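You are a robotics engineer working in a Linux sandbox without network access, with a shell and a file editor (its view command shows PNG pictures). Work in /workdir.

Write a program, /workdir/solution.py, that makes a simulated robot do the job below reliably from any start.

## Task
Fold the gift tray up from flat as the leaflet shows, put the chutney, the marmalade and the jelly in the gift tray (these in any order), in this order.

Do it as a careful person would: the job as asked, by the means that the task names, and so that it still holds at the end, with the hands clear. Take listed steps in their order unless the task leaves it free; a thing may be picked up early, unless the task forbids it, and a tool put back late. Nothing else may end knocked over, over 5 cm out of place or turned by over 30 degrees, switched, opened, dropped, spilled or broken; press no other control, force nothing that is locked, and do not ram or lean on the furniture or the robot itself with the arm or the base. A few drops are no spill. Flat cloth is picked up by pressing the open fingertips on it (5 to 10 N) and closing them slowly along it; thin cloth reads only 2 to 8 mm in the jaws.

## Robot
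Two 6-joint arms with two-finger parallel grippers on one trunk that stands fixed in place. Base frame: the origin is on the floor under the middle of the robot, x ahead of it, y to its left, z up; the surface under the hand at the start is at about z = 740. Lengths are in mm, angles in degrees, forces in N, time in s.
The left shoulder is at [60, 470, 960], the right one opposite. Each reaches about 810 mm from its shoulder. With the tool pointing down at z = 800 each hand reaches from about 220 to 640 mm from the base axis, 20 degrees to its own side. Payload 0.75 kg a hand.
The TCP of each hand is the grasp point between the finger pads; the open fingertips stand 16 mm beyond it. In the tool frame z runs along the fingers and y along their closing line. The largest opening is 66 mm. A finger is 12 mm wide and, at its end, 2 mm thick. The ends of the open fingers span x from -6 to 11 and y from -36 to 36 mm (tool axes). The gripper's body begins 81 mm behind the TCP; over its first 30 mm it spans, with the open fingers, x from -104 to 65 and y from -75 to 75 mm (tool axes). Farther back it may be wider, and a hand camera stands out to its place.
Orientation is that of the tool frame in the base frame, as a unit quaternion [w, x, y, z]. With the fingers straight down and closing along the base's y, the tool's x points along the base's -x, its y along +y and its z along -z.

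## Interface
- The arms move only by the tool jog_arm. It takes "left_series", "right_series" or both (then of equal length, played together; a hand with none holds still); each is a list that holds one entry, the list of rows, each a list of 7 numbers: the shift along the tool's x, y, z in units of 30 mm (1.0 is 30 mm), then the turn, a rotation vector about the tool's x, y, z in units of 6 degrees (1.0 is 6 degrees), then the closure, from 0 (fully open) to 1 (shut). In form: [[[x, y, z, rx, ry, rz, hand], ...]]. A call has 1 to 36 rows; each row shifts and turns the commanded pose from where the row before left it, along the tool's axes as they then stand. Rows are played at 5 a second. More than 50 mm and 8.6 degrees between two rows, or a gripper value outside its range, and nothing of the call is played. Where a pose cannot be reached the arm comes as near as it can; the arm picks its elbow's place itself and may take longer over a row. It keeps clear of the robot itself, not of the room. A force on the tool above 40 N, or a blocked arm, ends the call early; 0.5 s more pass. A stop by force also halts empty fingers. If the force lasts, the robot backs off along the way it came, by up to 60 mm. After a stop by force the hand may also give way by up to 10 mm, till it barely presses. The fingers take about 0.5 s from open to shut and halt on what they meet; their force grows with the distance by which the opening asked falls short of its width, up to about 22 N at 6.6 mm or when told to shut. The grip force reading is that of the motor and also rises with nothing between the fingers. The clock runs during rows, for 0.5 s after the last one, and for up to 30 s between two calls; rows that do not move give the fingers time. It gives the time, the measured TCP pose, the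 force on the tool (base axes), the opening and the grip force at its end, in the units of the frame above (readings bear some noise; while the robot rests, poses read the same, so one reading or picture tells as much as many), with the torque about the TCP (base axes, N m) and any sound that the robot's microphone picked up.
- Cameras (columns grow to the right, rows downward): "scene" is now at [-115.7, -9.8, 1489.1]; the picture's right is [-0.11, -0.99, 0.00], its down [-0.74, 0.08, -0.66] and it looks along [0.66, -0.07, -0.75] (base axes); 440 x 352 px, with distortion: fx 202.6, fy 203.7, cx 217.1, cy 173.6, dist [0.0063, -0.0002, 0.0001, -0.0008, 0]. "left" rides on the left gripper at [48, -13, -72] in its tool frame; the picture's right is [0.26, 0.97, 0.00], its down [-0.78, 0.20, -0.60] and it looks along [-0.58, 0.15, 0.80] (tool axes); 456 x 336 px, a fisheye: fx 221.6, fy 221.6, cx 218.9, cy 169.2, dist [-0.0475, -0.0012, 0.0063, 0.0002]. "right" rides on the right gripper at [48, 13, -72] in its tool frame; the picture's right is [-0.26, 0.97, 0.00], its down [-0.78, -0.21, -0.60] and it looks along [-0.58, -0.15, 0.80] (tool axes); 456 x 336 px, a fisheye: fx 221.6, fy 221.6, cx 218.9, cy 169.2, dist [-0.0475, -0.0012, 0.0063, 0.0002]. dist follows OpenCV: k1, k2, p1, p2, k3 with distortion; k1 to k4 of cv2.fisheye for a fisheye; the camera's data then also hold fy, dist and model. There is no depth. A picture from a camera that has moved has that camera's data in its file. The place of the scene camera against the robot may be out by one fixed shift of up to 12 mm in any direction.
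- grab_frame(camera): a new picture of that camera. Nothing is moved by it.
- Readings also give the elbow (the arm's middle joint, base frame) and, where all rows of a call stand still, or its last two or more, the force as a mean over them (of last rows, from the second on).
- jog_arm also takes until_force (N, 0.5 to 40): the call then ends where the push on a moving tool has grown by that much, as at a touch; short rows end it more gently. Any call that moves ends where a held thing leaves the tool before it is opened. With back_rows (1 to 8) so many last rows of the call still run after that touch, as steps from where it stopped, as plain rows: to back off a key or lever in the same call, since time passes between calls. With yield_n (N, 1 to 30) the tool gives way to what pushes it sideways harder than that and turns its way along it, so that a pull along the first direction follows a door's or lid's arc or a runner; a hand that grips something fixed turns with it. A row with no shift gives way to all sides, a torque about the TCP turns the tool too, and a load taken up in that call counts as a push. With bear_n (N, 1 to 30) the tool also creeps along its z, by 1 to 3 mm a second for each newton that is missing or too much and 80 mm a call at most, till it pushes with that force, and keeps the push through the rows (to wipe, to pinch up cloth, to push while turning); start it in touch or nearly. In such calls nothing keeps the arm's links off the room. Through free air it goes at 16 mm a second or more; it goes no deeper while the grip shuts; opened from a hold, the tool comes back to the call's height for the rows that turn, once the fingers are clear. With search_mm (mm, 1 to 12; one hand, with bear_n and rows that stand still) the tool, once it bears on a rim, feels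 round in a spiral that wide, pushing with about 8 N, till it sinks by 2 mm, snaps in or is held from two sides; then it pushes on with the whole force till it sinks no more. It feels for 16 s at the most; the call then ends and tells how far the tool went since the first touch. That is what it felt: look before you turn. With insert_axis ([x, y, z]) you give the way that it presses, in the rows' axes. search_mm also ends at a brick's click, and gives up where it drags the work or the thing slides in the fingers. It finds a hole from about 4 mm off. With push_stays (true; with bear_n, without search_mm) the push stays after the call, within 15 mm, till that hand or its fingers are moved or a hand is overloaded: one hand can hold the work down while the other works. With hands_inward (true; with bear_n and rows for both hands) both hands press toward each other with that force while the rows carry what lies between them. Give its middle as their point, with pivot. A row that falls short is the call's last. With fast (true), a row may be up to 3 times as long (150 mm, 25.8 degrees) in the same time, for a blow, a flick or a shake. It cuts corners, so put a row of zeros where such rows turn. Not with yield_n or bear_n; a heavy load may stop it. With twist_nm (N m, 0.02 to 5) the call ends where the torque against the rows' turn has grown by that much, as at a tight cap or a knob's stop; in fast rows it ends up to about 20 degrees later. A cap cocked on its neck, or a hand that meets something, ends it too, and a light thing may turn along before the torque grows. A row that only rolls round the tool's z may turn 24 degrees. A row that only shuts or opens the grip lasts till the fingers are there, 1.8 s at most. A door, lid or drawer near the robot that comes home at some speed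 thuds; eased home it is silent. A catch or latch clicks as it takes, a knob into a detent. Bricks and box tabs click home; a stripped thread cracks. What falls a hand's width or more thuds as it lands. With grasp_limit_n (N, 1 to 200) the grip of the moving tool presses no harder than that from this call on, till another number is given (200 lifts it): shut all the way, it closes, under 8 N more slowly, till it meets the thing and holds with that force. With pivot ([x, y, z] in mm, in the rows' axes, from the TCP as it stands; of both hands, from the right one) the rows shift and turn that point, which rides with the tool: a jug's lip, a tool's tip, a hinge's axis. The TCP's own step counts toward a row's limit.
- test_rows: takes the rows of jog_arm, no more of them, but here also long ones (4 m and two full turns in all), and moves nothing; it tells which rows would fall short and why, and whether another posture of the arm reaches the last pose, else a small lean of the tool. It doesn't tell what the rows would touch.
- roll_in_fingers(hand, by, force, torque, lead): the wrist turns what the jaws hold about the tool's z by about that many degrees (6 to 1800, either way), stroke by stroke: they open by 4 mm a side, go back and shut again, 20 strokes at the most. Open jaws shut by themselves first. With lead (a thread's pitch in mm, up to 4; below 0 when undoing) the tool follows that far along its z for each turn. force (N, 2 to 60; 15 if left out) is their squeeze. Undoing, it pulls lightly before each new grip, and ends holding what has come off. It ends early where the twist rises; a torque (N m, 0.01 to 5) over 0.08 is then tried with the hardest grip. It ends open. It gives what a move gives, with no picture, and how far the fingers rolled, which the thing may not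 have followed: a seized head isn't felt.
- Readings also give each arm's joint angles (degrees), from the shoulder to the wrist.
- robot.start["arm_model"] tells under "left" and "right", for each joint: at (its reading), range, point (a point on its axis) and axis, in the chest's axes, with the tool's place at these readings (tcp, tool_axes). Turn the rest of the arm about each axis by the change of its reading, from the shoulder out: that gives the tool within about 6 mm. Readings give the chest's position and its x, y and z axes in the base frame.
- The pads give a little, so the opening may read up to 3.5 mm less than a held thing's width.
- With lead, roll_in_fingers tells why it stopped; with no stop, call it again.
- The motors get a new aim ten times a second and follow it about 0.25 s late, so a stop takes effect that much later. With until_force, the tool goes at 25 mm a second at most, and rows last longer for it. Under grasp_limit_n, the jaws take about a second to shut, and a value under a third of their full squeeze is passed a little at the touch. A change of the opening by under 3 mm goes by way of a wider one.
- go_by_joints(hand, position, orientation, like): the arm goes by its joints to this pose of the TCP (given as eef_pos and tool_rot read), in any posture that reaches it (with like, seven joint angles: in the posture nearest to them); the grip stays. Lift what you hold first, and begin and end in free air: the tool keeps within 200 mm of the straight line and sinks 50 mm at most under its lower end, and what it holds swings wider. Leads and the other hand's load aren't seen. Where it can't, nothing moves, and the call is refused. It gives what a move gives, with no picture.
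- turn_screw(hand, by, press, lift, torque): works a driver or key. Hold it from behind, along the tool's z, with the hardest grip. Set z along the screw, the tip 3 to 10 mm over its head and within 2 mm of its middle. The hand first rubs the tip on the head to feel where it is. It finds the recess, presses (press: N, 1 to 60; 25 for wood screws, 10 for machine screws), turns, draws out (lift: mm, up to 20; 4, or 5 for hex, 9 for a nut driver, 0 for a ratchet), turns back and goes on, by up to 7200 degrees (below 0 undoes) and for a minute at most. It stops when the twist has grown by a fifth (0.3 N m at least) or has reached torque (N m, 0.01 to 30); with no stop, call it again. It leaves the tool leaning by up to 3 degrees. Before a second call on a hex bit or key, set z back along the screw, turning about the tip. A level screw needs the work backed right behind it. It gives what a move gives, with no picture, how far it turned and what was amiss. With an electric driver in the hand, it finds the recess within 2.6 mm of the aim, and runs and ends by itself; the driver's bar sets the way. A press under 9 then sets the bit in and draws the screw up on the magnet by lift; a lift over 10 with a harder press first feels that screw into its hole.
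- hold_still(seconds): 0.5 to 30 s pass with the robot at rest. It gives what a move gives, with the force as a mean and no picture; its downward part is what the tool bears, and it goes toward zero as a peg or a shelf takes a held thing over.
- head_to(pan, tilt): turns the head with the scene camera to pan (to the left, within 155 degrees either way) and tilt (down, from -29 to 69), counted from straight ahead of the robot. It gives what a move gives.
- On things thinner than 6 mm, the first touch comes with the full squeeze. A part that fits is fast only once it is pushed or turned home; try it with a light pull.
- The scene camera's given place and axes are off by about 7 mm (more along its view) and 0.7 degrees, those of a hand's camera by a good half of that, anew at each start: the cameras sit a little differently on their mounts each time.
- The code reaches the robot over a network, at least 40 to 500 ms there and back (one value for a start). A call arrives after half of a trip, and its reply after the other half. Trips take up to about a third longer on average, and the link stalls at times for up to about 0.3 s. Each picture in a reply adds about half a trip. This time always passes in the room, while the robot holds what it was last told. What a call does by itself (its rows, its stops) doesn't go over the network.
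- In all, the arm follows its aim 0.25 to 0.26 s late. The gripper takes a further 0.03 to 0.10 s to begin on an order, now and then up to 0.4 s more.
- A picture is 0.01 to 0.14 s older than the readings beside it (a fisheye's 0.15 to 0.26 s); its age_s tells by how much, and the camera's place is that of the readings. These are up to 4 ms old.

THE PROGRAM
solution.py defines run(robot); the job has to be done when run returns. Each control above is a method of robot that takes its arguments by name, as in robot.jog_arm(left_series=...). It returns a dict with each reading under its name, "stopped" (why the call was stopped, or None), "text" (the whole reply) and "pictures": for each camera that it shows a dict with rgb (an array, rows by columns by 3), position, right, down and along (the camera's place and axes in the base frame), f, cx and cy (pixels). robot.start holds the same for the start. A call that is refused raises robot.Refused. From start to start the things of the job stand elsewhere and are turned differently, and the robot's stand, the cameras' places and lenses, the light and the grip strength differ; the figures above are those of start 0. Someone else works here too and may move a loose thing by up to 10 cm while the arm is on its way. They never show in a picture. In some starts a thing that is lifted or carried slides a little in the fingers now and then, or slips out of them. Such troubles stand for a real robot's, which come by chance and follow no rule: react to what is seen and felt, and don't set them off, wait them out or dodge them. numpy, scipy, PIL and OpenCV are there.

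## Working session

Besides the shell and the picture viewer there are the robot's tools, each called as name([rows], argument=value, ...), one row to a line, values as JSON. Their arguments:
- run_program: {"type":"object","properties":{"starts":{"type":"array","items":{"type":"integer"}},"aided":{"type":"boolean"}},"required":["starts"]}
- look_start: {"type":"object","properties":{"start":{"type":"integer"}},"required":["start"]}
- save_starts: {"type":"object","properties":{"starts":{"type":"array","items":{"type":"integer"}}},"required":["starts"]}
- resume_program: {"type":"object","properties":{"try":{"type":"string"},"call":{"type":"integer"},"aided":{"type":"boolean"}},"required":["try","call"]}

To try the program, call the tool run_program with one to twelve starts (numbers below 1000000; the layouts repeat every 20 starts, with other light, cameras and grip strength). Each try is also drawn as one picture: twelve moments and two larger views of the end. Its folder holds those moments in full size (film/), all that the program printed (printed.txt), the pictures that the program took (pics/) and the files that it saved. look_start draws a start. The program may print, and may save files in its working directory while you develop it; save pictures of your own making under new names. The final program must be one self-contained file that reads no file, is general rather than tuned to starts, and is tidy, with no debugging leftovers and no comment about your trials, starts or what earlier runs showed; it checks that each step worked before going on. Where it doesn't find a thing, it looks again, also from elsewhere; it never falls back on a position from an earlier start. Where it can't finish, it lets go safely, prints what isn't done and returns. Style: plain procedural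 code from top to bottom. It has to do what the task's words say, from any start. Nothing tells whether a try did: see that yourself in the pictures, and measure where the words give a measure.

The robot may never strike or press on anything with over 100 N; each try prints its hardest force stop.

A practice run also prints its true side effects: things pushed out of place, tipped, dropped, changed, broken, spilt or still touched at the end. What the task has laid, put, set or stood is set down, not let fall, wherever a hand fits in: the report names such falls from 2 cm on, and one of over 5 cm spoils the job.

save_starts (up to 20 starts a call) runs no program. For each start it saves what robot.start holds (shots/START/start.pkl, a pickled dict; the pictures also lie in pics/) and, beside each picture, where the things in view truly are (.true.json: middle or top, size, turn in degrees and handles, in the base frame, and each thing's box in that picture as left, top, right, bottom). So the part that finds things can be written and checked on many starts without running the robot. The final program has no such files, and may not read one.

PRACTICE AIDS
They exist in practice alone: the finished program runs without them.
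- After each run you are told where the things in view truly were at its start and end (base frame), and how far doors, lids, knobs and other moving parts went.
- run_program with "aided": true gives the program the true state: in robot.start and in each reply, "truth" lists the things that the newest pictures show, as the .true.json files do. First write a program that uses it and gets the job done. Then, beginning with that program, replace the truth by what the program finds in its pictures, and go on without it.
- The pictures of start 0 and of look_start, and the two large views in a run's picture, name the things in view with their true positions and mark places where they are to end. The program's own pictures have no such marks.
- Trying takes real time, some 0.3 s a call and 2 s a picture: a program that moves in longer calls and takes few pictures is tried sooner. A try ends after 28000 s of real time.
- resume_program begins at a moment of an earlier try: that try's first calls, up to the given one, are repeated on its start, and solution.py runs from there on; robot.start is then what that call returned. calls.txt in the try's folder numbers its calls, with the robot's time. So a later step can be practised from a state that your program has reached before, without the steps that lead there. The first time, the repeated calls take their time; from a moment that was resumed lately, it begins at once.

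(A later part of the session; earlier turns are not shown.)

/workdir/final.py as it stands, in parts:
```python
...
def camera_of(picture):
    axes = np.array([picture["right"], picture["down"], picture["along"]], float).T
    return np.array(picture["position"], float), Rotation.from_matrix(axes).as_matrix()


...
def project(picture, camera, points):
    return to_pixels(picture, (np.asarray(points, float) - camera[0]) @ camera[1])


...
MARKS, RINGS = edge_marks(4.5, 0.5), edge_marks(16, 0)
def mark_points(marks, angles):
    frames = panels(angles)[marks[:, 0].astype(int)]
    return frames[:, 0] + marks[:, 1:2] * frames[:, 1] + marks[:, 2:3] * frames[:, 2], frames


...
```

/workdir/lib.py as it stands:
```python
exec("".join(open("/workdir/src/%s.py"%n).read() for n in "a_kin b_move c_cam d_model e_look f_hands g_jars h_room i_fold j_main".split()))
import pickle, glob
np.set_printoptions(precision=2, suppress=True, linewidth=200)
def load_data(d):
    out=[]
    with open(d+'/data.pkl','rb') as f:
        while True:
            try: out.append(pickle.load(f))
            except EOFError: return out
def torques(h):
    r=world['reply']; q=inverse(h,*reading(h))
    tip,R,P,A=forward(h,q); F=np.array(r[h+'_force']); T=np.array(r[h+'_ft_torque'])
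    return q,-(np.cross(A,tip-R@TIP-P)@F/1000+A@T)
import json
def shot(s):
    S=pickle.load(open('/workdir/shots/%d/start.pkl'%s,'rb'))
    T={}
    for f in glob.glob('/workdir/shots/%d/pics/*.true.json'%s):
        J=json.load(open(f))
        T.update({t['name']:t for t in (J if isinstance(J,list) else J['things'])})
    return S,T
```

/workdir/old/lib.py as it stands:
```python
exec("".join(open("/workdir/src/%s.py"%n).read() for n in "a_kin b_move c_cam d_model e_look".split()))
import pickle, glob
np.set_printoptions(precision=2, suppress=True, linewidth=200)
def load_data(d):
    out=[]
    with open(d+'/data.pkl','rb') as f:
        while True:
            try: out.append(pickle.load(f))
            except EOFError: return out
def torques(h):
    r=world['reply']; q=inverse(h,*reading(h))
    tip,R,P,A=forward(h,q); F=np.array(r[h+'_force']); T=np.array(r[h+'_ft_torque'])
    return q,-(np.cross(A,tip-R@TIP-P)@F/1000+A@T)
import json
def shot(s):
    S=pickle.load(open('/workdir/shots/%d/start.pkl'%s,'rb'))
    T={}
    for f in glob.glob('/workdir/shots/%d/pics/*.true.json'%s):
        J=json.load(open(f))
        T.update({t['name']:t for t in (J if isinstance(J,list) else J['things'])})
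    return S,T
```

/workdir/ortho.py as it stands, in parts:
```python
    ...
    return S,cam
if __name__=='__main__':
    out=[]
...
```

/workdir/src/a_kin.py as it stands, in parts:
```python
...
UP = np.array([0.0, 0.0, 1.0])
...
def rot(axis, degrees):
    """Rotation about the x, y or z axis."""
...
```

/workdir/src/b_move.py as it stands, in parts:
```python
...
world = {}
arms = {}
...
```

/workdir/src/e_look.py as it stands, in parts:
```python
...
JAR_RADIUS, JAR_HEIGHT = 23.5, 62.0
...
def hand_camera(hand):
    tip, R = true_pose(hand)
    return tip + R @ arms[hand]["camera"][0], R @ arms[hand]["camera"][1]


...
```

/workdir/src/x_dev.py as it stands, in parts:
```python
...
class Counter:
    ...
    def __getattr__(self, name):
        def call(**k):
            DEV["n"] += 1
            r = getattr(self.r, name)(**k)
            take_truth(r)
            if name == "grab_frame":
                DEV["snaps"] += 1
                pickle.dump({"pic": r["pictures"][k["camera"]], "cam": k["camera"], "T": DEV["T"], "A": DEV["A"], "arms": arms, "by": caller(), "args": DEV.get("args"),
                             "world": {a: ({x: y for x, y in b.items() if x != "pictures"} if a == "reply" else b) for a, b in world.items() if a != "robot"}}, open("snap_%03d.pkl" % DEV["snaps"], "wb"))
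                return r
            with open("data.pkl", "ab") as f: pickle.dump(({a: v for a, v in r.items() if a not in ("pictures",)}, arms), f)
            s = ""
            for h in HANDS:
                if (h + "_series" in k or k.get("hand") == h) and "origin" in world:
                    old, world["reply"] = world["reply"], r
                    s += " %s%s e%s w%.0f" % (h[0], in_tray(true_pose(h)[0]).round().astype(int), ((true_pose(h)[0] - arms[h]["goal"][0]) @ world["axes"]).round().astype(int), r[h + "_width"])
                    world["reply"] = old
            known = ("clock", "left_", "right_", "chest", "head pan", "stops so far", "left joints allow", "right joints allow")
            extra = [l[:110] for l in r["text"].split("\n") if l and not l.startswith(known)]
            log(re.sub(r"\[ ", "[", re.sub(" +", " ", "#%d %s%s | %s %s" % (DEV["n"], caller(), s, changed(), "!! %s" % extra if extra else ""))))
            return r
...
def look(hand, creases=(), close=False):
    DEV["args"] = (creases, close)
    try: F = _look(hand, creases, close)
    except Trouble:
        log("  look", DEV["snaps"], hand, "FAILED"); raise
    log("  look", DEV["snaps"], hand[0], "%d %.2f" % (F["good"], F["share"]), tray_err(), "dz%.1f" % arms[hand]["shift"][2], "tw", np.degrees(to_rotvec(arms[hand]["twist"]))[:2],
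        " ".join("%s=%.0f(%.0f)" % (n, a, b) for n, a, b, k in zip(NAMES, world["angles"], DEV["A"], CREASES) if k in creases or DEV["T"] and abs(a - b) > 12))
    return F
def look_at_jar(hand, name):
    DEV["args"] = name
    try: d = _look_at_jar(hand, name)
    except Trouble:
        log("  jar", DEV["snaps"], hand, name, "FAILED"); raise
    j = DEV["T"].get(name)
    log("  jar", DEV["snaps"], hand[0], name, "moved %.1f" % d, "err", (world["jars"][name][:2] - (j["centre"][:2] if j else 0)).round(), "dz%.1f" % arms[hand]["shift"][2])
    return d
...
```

run_program(starts=[7,0,2], aided=true)

```text
start 7: the program ran to its end; ended at 319 s after 153 calls; force stops 0; side effects: none; picture: runs/030_start7/film.png
truly, at the start (base frame, mm): gift tray middle [373.0, -82.0, 741.0], turned -87.0 degrees; chutney middle [445.0, 258.0, 771.0], turned -23.0 degrees; gift tray inside top [377.0, -82.0, 743.0], turned -87.0 degrees; marmalade middle [546.0, -201.0, 771.0], turned 76.0 degrees; jelly middle [421.0, -435.0, 771.0], turned 110.0 degrees; gift tray right inner wall middle [384.0, -276.0, 741.0], turned to -0.0 degrees (shut 90.0, open 0.0); gift tray right wall top middle [383.0, -251.0, 741.0], turned to -0.0 degrees (shut 90.0, open 0.0); gift tray right back ear middle [461.0, -220.0, 741.0], turned to -0.0 degrees (shut 90.0, open 0.0); gift tray right outer wall middle [381.0, -225.0, 741.0], turned to 0.0 degrees (shut 90.0, open 0.0); gift tray left wall top middle [362.0, 87.0, 741.0], turned to -0.0 degrees (shut 90.0, open 0.0); gift tray left inner wall middle [361.0, 113.0, 741.0], turned to -0.0 degrees (shut 90.0, open 0.0); gift tray left outer wall middle [364.0, 61.0, 741.0], turned to 0.0 degrees (shut 90.0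, open 0.0); gift tray left front ear middle [284.0, 56.0, 741.0], turned to -0.0 degrees (shut 90.0, open 0.0); gift tray right front ear middle [301.0, -229.0, 741.0], turned to 0.0 degrees (shut 90.0, open 0.0); gift tray left back ear middle [444.0, 66.0, 741.0], turned to 0.0 degrees (shut 90.0, open 0.0); gift tray front wall middle [291.0, -87.0, 741.0], turned to -0.0 degrees (shut 90.0, open 0.0)
truly, at the end (base frame, mm): gift tray middle [382.0, -18.0, 741.0], turned -88.0 degrees; chutney middle [485.0, 299.0, 771.0], turned -13.0 degrees; gift tray inside top [386.0, -18.0, 743.0], turned -88.0 degrees; marmalade middle [532.0, -331.0, 771.0], turned 54.0 degrees; jelly middle [421.0, -435.0, 771.0], turned 110.0 degrees; gift tray front wall middle [300.0, -21.0, 742.0], turned to 1.1 degrees (shut 90.0, open 0.0); gift tray right back ear middle [467.0, -158.0, 749.0], turned to 0.1 degrees (shut 90.0, open 0.0); gift tray right outer wall middle [388.0, -161.0, 742.0], turned to 0.5 degrees (shut 90.0, open 0.0); gift tray back wall middle [462.0, -15.0, 749.0], turned to 19.8 degrees (shut 90.0, open 0.0); gift tray right wall top middle [389.0, -187.0, 742.0], turned to -0.0 degrees (shut 90.0, open 0.0); gift tray left front ear middle [296.0, 122.0, 742.0], turned to 0.2 degrees (shut 90.0, open 0.0); gift tray right inner wall middle [390.0, -213.0, 742.0], turned to -0.0 degrees (shut 90.0, open 0.0); gift tray left outer wall middle [376.0, 125.0, 742.0], turned to 0.3 degrees (shut 90.0, open 0.0); gift tray right front ear middle [308.0, -164.0, 742.0], turned to -0.0 degrees (shut 90.0, open 0.0); gift tray left wall top middle [375.0, 151.0, 742.0], turned to -0.0 degrees (shut 90.0, open 0.0); gift tray left back ear middle [455.0, 128.0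, 749.0], turned to 0.7 degrees (shut 90.0, open 0.0)
truly, parts that move: gift tray right inner wall turns from 90 (shut) to 0 (open) degrees: -0 at the start, -0 to -0 on the way, -0 at the end; gift tray right wall top turns from 90 (shut) to 0 (open) degrees: -0 at the start, -0 to -0 on the way, -0 at the end; gift tray right back ear turns from 90 (shut) to 0 (open) degrees: -0 at the start, -0.4 to 0.6 on the way, 0.1 at the end; gift tray right outer wall turns from 90 (shut) to 0 (open) degrees: 0 at the start, 0 to 2.9 on the way, 0.5 at the end; gift tray left wall top turns from 90 (shut) to 0 (open) degrees: -0 at the start, -0.4 to -0 on the way, -0 at the end; gift tray left inner wall turns from 90 (shut) to 0 (open) degrees: -0 at the start, -0 to 0.4 on the way, 0 at the end; gift tray left outer wall turns from 90 (shut) to 0 (open) degrees: 0 at the start, 0 to 2.7 on the way, 0.3 at the end; gift tray left front ear turns from 90 (shut) to 0 (open) degrees: -0 at the start, -0 to 0.4 on the way, 0.2 at the end
loosen the far wall: the marmalade found no place to stand
loosen the far wall: left hand out of reach, approached as far as the arm can: row 12 (row 12: joint 6 at its 
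loosen the far wall: left hand out of reach, approached as far as the arm can: row 12 (row 12: joint 6 at its 
loosen the far wall: left hand out of reach, approached as far as the arm can: row 13 (row 13: joint 6 at its 
loosen the far wall: left hand out of reach, approached as far as the arm can: row 12 (row 12: joint 6 at its 
Stopped: could not loosen the far wall. Not done: folding the tray, putting the chutney in, putting the marmal

start 0: the program ran to its end; ended at 33 s after 32 calls; force stops 0; side effects: none; picture: runs/030_start0/film.png
truly, at the start (base frame, mm): gift tray middle [491.0, -93.0, 741.0], turned 85.0 degrees; chutney middle [350.0, 295.0, 771.0], turned 95.0 degrees; gift tray inside top [487.0, -92.0, 743.0], turned 85.0 degrees; marmalade middle [350.0, -329.0, 771.0], turned 153.0 degrees; jelly middle [350.0, -497.0, 771.0], turned 42.0 degrees; gift tray right back ear middle [422.0, 56.0, 741.0], turned to -0.0 degrees (shut 90.0, open 0.0); gift tray back wall middle [409.0, -86.0, 741.0], turned to -0.0 degrees (shut 90.0, open 0.0); gift tray right outer wall middle [502.0, 51.0, 741.0], turned to 0.0 degrees (shut 90.0, open 0.0); gift tray right wall top middle [504.0, 76.0, 741.0], turned to -0.0 degrees (shut 90.0, open 0.0); gift tray right inner wall middle [506.0, 102.0, 741.0], turned to -0.0 degrees (shut 90.0, open 0.0); gift tray left back ear middle [400.0, -229.0, 741.0], turned to 0.0 degrees (shut 90.0, open 0.0); gift tray left inner wall middle [476.0, -287.0, 741.0], turned to -0.0 degrees (shut 90.0, open 0.0); gift tray left wall top middle [478.0, -261.0, 741.0], turned to -0.0 degrees (shut 90.0, open 0.0); gift tray right front ear middle [582.0, 44.0, 741.0], turned to 0.0 degrees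 (shut 90.0, open 0.0); gift tray left outer wall middle [480.0, -236.0, 741.0], turned to 0.0 degrees (shut 90.0, open 0.0); gift tray front wall middle [572.0, -99.0, 741.0], turned to -0.0 degrees (shut 90.0, open 0.0)
truly, at the end (base frame, mm): gift tray middle [491.0, -93.0, 741.0], turned 85.0 degrees; chutney middle [350.0, 295.0, 771.0], turned 95.0 degrees; gift tray inside top [487.0, -92.0, 743.0], turned 85.0 degrees; marmalade middle [350.0, -329.0, 771.0], turned 153.0 degrees; jelly middle [350.0, -497.0, 771.0], turned 42.0 degrees; gift tray left back ear middle [400.0, -229.0, 741.0], turned to 0.0 degrees (shut 90.0, open 0.0); gift tray left inner wall middle [476.0, -287.0, 741.0], turned to -0.0 degrees (shut 90.0, open 0.0); gift tray left wall top middle [478.0, -261.0, 741.0], turned to -0.0 degrees (shut 90.0, open 0.0); gift tray left outer wall middle [480.0, -236.0, 741.0], turned to 0.0 degrees (shut 90.0, open 0.0); gift tray left front ear middle [560.0, -241.0, 741.0], turned to -0.0 degrees (shut 90.0, open 0.0); gift tray back wall middle [409.0, -86.0, 741.0], turned to -0.0 degrees (shut 90.0, open 0.0)
truly, parts that move: gift tray right back ear turns from 90 (shut) to 0 (open) degrees: -0 at the start, -0 to -0 on the way, -0 at the end; gift tray back wall turns from 90 (shut) to 0 (open) degrees: -0 at the start, -0 to -0 on the way, -0 at the end; gift tray right outer wall turns from 90 (shut) to 0 (open) degrees: 0 at the start, 0 to 0 on the way, 0 at the end; gift tray right wall top turns from 90 (shut) to 0 (open) degrees: -0 at the start, -0 to -0 on the way, -0 at the end; gift tray right inner wall turns from 90 (shut) to 0 (open) degrees: -0 at the start, -0 to -0 on the way, -0 at the end; gift tray left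 back ear turns from 90 (shut) to 0 (open) degrees: 0 at the start, 0 to 0 on the way, 0 at the end; gift tray left inner wall turns from 90 (shut) to 0 (open) degrees: -0 at the start, -0 to -0 on the way, -0 at the end; gift tray left wall top turns from 90 (shut) to 0 (open) degrees: -0 at the start, -0 to -0 on the way, -0 at the end
loosen the far wall: the marmalade is out of reach
loosen the far wall: the marmalade is out of reach
loosen the far wall: the marmalade is out of reach
loosen the far wall: the marmalade is out of reach
loosen the far wall: the marmalade is out of reach
Stopped: could not loosen the far wall. Not done: folding the tray, putting the chutney in, putting the marmal

start 2: the program ran to its end; ended at 79 s after 57 calls; force stops 0; side effects: none; picture: runs/030_start2/film.png
truly, at the start (base frame, mm): gift tray middle [406.0, 103.0, 741.0], turned -109.0 degrees; chutney middle [321.0, 324.0, 771.0], turned -19.0 degrees; gift tray inside top [410.0, 102.0, 743.0], turned -109.0 degrees; marmalade middle [570.0, 15.0, 771.0], turned 26.0 degrees; jelly middle [348.0, -236.0, 771.0], turned -138.0 degrees; gift tray left front ear middle [377.0, 264.0, 741.0], turned to -0.0 degrees (shut 90.0, open 0.0); gift tray left outer wall middle [453.0, 239.0, 741.0], turned to 0.0 degrees (shut 90.0, open 0.0); gift tray left wall top middle [461.0, 263.0, 741.0], turned to -0.0 degrees (shut 90.0, open 0.0); gift tray left inner wall middle [470.0, 287.0, 741.0], turned to -0.0 degrees (shut 90.0, open 0.0); gift tray front wall middle [329.0, 130.0, 741.0], turned to -0.0 degrees (shut 90.0, open 0.0); gift tray left back ear middle [529.0, 212.0, 741.0], turned to 0.0 degrees (shut 90.0, open 0.0); gift tray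 back wall middle [483.0, 76.0, 741.0], turned to -0.0 degrees (shut 90.0, open 0.0); gift tray right inner wall middle [342.0, -81.0, 741.0], turned to -0.0 degrees (shut 90.0, open 0.0); gift tray right wall top middle [351.0, -57.0, 741.0], turned to -0.0 degrees (shut 90.0, open 0.0); gift tray right front ear middle [283.0, -6.0, 741.0], turned to 0.0 degrees (shut 90.0, open 0.0); gift tray right outer wall middle [359.0, -33.0, 741.0], turned to 0.0 degrees (shut 90.0, open 0.0)
truly, at the end (base frame, mm): gift tray middle [406.0, 103.0, 741.0], turned -109.0 degrees; chutney middle [278.0, 350.0, 771.0], turned -19.0 degrees; gift tray inside top [410.0, 102.0, 743.0], turned -109.0 degrees; marmalade middle [570.0, 15.0, 771.0], turned 26.0 degrees; jelly middle [279.0, -304.0, 771.0], turned -140.0 degrees; gift tray left front ear middle [377.0, 264.0, 741.0], turned to -0.0 degrees (shut 90.0, open 0.0); gift tray left inner wall middle [470.0, 287.0, 741.0], turned to -0.0 degrees (shut 90.0, open 0.0); gift tray left wall top middle [461.0, 263.0, 741.0], turned to -0.0 degrees (shut 90.0, open 0.0); gift tray left outer wall middle [453.0, 239.0, 741.0], turned to 0.0 degrees (shut 90.0, open 0.0); gift tray front wall middle [329.0, 130.0, 741.0], turned to -0.0 degrees (shut 90.0, open 0.0); gift tray left back ear middle [529.0, 212.0, 741.0], turned to 0.0 degrees (shut 90.0, open 0.0); gift tray right inner wall middle [342.0, -81.0, 741.0], turned to -0.0 degrees (shut 90.0, open 0.0); gift tray right wall top middle [351.0, -57.0, 741.0], turned to -0.0 degrees (shut 90.0, open 0.0)
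truly, parts that move: gift tray left front ear turns from 90 (shut) to 0 (open) degrees: -0 at the start, -0 to -0 on the way, -0 at the end; gift tray left outer wall turns from 90 (shut) to 0 (open) degrees: 0 at the start, 0 to 0 on the way, 0 at the end; gift tray left wall top turns from 90 (shut) to 0 (open) degrees: -0 at the start, -0 to -0 on the way, -0 at the end; gift tray left inner wall turns from 90 (shut) to 0 (open) degrees: -0 at the start, -0 to -0 on the way, -0 at the end; gift tray front wall turns from 90 (shut) to 0 (open) degrees: -0 at the start, -0 to -0 on the way, -0 at the end; gift tray left back ear turns from 90 (shut) to 0 (open) degrees: 0 at the start, 0 to 0 on the way, 0 at the end; gift tray back wall turns from 90 (shut) to 0 (open) degrees: -0 at the start, -0 to -0 on the way, -0 at the end; gift tray right inner wall turns from 90 (shut) to 0 (open) degrees: -0 at the start, -0 to -0 on the way, -0 at the end
loosen the far wall: the marmalade is out of reach
loosen the far wall: the marmalade is out of reach
loosen the far wall: the marmalade is out of reach
loosen the far wall: the marmalade is out of reach
loosen the far wall: the marmalade is out of reach
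Stopped: could not loosen the far wall. Not done: folding the tray, putting the chutney in, putting the marmal
```

```bash
cd /workdir; head -100 runs/030_start7/log.txt | cut -c1-220
```

```text
#1 take_stock:6 | @[373 -82 3] chu[445 258 771 0] mar[546 -201 771 0] jel[421 -435 771 0] 
#2 take_stock:6 | 
== loosen the far wall call 2 t=1
#3 look_round:1 | 
  survey 1 err[ -3 -15   1] edge 228 [ -3 -17] [ -5 -13] [-4 -9] 
#5 pick_up:1 l[97 329 89] e[1 -1 -1] w66 | 
  jar 2 l chutney moved 19.1 err [3. 1.] dz7.8
#7 pick_up:7 l[104 348 75] e[1 0 -1] w66 | 
  jar 3 l chutney moved 1.8 err [5. 1.] dz5.6
#9 pick_up:12 l[106 347 35] e[1 0 1] w66 | 
#10 pick_up:13 l[106 348 35] e[1 0 0] w42 | 
#11 carry:13 l[148 386 49] e[1 -1 -2] w42 | chu[484 299 785 0] 
#12 set_down:3 l[149 387 34] e[2 0 6] w42 | chu[485 299 771 0] 
#13 set_down:8 l[150 388 84] e[3 1 1] w66 | 
  jar 4 l chutney moved 0.6 err [4. 1.] dz6.2
#15 pick_up:1 r[165 -128 88] e[0 -1 -1] w66 | 
  jar 5 r marmalade moved 15.7 err [2. 1.] dz7.8
#17 pick_up:7 r[175 -114 78] e[2 0 2] w66 | 
#18 settle:10 r[171 -114 74] e[-3 0 -3] w66 | 
#19 settle:10 r[175 -113 77] e[1 1 1] w66 | 
  jar 6 r marmalade moved 0.8 err [1. 1.] dz5.6
#21 pick_up:12 r[173 -114 33] e[0 -1 -2] w66 | 
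#22 pick_up:13 r[171 -114 32] e[-1 -1 -3] w42 | 
#23 carry:13 r[168 -242 53] e[3 2 3] w44 | mar[553 -324 774 12] 
#24 set_down:3 r[177 -238 52] e[12 6 23] w44 | mar[558 -322 773 10] 
#25 set_down:5 r[169 -242 53] e[4 2 2] w43 | mar[549 -326 774 11] 
#26 carry:13 r[173 -114 52] e[0 -1 2] w43 | mar[545 -200 774 11] 
#27 set_down:3 r[183 -108 52] e[10 5 23] w43 | mar[551 -195 775 16] 
#28 set_down:5 r[174 -112 52] e[2 1 2] w43 | mar[543 -200 775 18] 
PRINT loosen the far wall: the marmalade found no place to stand
#29 take_stock:6 l[153 387 89] e[0 0 0] w66 | 
#30 let_go:4 l[153 387 89] e[0 0 0] w66 | 
#31 let_go:6 l[155 386 107] e[2 -1 2] w66 | 
#32 take_stock:6 r[175 -112 53] e[1 1 1] w43 | 
#33 let_go:4 r[175 -112 53] e[1 0 0] w59 | mar[533 -198 771 0] 
#34 let_go:6 r[176 -111 107] e[2 1 2] w59 | 
#35 look_round:1 l[-34 530 222] e[1 0 2] w66 r[-91 -331 222] e[1 -3 2] w66 | 
  survey 7 err[ -3 -15   1] edge 228 [ -5 -19] [ -1 -13] [-5 -9] 
#37 pick_up:1 r[157 -123 90] e[1 0 1] w66 | 
  jar 8 r marmalade moved 16.0 err [5. 2.] dz10.8
#39 pick_up:7 r[166 -110 78] e[2 -1 2] w66 | 
#40 settle:10 r[163 -108 76] e[-1 1 -1] w66 | 
  jar 9 r marmalade moved 3.9 err [2. 0.] dz6.6
#42 pick_up:12 r[159 -110 33] e[-1 1 -2] w66 | 
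#43 pick_up:13 r[159 -110 33] e[-1 1 -2] w43 | 
#44 carry:13 r[148 -243 48] e[-2 0 -3] w43 | mar[530 -332 785 0] 
#45 set_down:3 r[150 -242 33] e[0 1 5] w43 | mar[532 -331 771 0] 
#46 set_down:8 r[152 -242 82] e[1 1 0] w66 | 
  jar 10 r marmalade moved 3.5 err [5. 0.] dz8.8
#48 hover:3 l[-1 189 79] e[-1 -1 4] w66 | 
  look 11 l 110 0.89 err[0 2 0] dz1.0 tw [2.3 0.4] 
#50 hold:4 l[0 191 14] e[0 1 -1] w0 | 
#51 touch:2 l[6 184 6] e[6 -6 11] w0 | @[379 -90 3] 
#52 touch:9 l[3 188 3] e[3 -2 0] w0 | @[377 -86 3] 
  touch l 3.5
#53 hover:3 r[-2 -88 74] e[-2 2 -1] w66 | 
  look 12 r 133 0.94 err[-3 -2  1] dz3.9 tw [0.7 0.7] 
#55 hold:4 r[-1 -90 13] e[-1 0 -2] w0 | 
#56 touch:2 r[3 -88 5] e[3 2 10] w0 | @[379 -83 4] 
#57 touch:9 r[3 -88 3] e[3 2 0] w0 | 
  touch r 1.7
#58 slide_tray:16 l[36 284 3] e[-2 1 0] w0 r[24 -9 3] e[6 -7 0] w0 | @[398 -11 3] 
#59 slide_tray:16 l[41 287 3] e[0 1 0] w0 r[18 -5 3] e[7 -6 0] w0 | @[395 -7 1] 
#60 slide_tray:25 l[42 287 4] e[1 -1 1] w0 r[16 -6 3] e[-2 -1 0] w0 | 
#61 inspect:3 l[0 189 85] e[0 -1 0] w66 r[-93 -435 222] e[-3 0 2] w66 | 
  look 13 l 204 0.93 err[-3  1 -1] dz1.5 tw [ 2.7 -1.3] 
#63 look_round:1 l[-90 437 218] e[-1 -2 -2] w66 r[-98 -422 221] e[-4 -1 1] w66 | 
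  survey 14 err[-3  1 -1] edge 228 [-5 -3] [-1  3] [-5  7] 
#65 hover:3 r[68 -30 72] e[-1 0 -3] w66 | 
  look 15 r 92 0.99 err[-4  0  0] dz3.1 tw [1.6 1.1] 
#67 hold:4 r[69 -30 15] e[0 0 0] w0 | 
#68 touch:2 r[72 -26 3] e[3 4 8] w0 | 
#69 touch:9 r[70 -28 3] e[1 2 0] w0 | 
  touch r 0.0
#70 hover:3 l[-71 -1 75] e[0 -1 1] w66 | 
  look 16 l 125 1.00 err[-1  2 -1] dz-0.8 tw [ 1.5 -2.9] 
#72 finger_beside_edge:3 l[-79 2 20] e[0 1 1] w66 | 
  look 17 l 106 0.99 err[-1  3 -1] dz-0.6 tw [ 1.4 -2.7] 
#74 touch:2 l[-73 -4 4] e[3 -4 8] w66 | 
#75 touch:9 l[-74 -2 4] e[3 -3 0] w65 | 
  touch l 0.5
#76 loosen_wall:14 l[-72 0 4] e[0 0 0] w66 r[66 -33 3] e[0 0 0] w0 | @[392 -9 1] 
#77 loosen_wall:16 l[-36 0 107] e[1 0 2] w66 | N=4 F=38 Ro=2 @[405 -9 1] 
#78 loosen_wall:17 l[-68 0 38] e[0 -1 2] w66 | N=1 F=13 Lo=2 @[394 -9 1] 
#79 loosen_wall:18 l[-81 2 26] e[0 1 0] w66 r[67 -33 3] e[0 0 0] w0 | 
#80 inspect:3 l[-68 26 104] e[-68 -164 19] w66 r[46 -86 119] e[141 338 -101] w9 | !! ['left hand out of reach, approached as far as the arm can: row 12 (row 12: joint 6 at its end (1 is at the shou']
PRINT loosen the far wall: left hand out of reach, approached as far as the arm can: row 12 (row 12: joint 6 at its end (1 is at the shoulder); short by 4.0 mm and 4.0 degrees)
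#81 take_stock:6 l[-68 26 104] e[0 0 0] w66 | 
#82 let_go:4 l[-68 26 104] e[0 0 0] w66 | 
#83 let_go:6 l[-68 25 107] e[0 0 2] w66 | 
#84 take_stock:6 r[46 -86 119] e[1 0 0] w9 | 
#85 let_go:4 r[46 -86 120] e[0 0 1] w25 | 
#86 look_round:1 l[-89 437 224] e[0 1 4] w66 r[-98 -424 223] e[-2 0 3] w66 | 
  survey 18 err[-2  4 -1] edge 228 [-6  1] [-2  6] [-6 10] 
#88 hover:3 r[67 -28 73] e[-2 2 -2] w66 | 
  look 19 r 88 0.98 err[-9  0  1] dz-2.1 tw [1.4 5.2] F=0(12)
#90 hold:4 r[68 -29 12] e[-1 1 -3] w0 | 
#91 touch:2 r[70 -26 1] e[1 4 6] w0 | 
#92 touch:9 r[67 -29 0] e[-2 1 -3] w0 | @[392 -12 1] 
  touch r -2.4
```

```bash
cd /workdir; cat > sv.py <<'EOF'
from lib import *
import sys,os
def load(f):
    S=pickle.load(open(f,'rb')); world.clear(); world.update(S['world']); arms.clear(); arms.update(S['arms'])
    class R:
        def grab_frame(self,camera): return {'pictures':{camera:dict(S['pic'])}}
    world['robot']=R(); return S
def draw(f,scale=1):
    S=load(f); h=S['cam']; P=S['pic']; im=cv2.resize(P['rgb'][...,::-1],None,fx=scale,fy=scale,interpolation=cv2.INTER_CUBIC); txt=''
    def poly(px,c): cv2.polylines(im,[np.round(((px+.5)*scale-.5)*8).astype('i4')],True,c,1,cv2.LINE_AA,3)
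    if not os.environ.get('RAW'):
      try:
        if h=='scene': cam=camera_of(P)
        elif isinstance(S['args'],str):
            look_at_jar(h,S['args']); cam=hand_camera(h)
            for z in (0,62): poly(project(P,cam,[world['jars'][S['args']]+z*UP+JAR_RADIUS*rot('z',a)[0] for a in range(0,360,10)]),(0,255,0))
        else:
            F=look(h,*S['args']); txt='%d %.2f'%(F['good'],F['share'])
            px=project(P,F['camera'],mark_points(RINGS,F['angles'])[0])
            for n in range(13): poly(px[RINGS[:,0]==n],(0,160,0))
      except Trouble as t: txt='FAIL'
    if h!='scene': im=im[::-1,::-1].copy()
    cv2.putText(im,f.split('_')[1][5:-5]+' '+f[-7:-4]+h[0]+' '+txt,(4,14),0,0.5,(255,255,0),1)
    return im
if __name__=='__main__':
    # sv.py cols scale run:start:n,n,n ...
    cols,scale=int(sys.argv[1]),float(sys.argv[2]); ims=[]
    for a in sys.argv[3:]:
        r,s,ns=a.split(':')
        ims+=[cv2.resize(draw('runs/%03d_start%s/snap_%03d.pkl'%(int(r),s,int(n)),scale),(int(456*scale),int(336*scale))) for n in ns.split(',')]
    while len(ims)%cols: ims.append(ims[0]*0)
    cv2.imwrite('v/a.png',np.vstack([np.hstack(ims[i:i+cols]) for i in range(0,len(ims),cols)]))
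EOF
python3 sv.py 3 1 30:7:2,3,6,10,13,19; grep jar runs/030_start2/log.txt
```

```text
  jar 2 l chutney moved 7.1 err [4. 2.] dz7.8
  jar 3 l chutney moved 4.5 err [ 6. -2.] dz10.4
  jar 4 l chutney moved 5.6 err [6. 0.] dz9.8
  jar 5 r jelly moved 9.2 err [4. 3.] dz7.2
  jar 6 r jelly moved 0.8 err [4. 2.] dz6.6
  jar 7 r jelly moved 4.4 err [0. 1.] dz4.4
```

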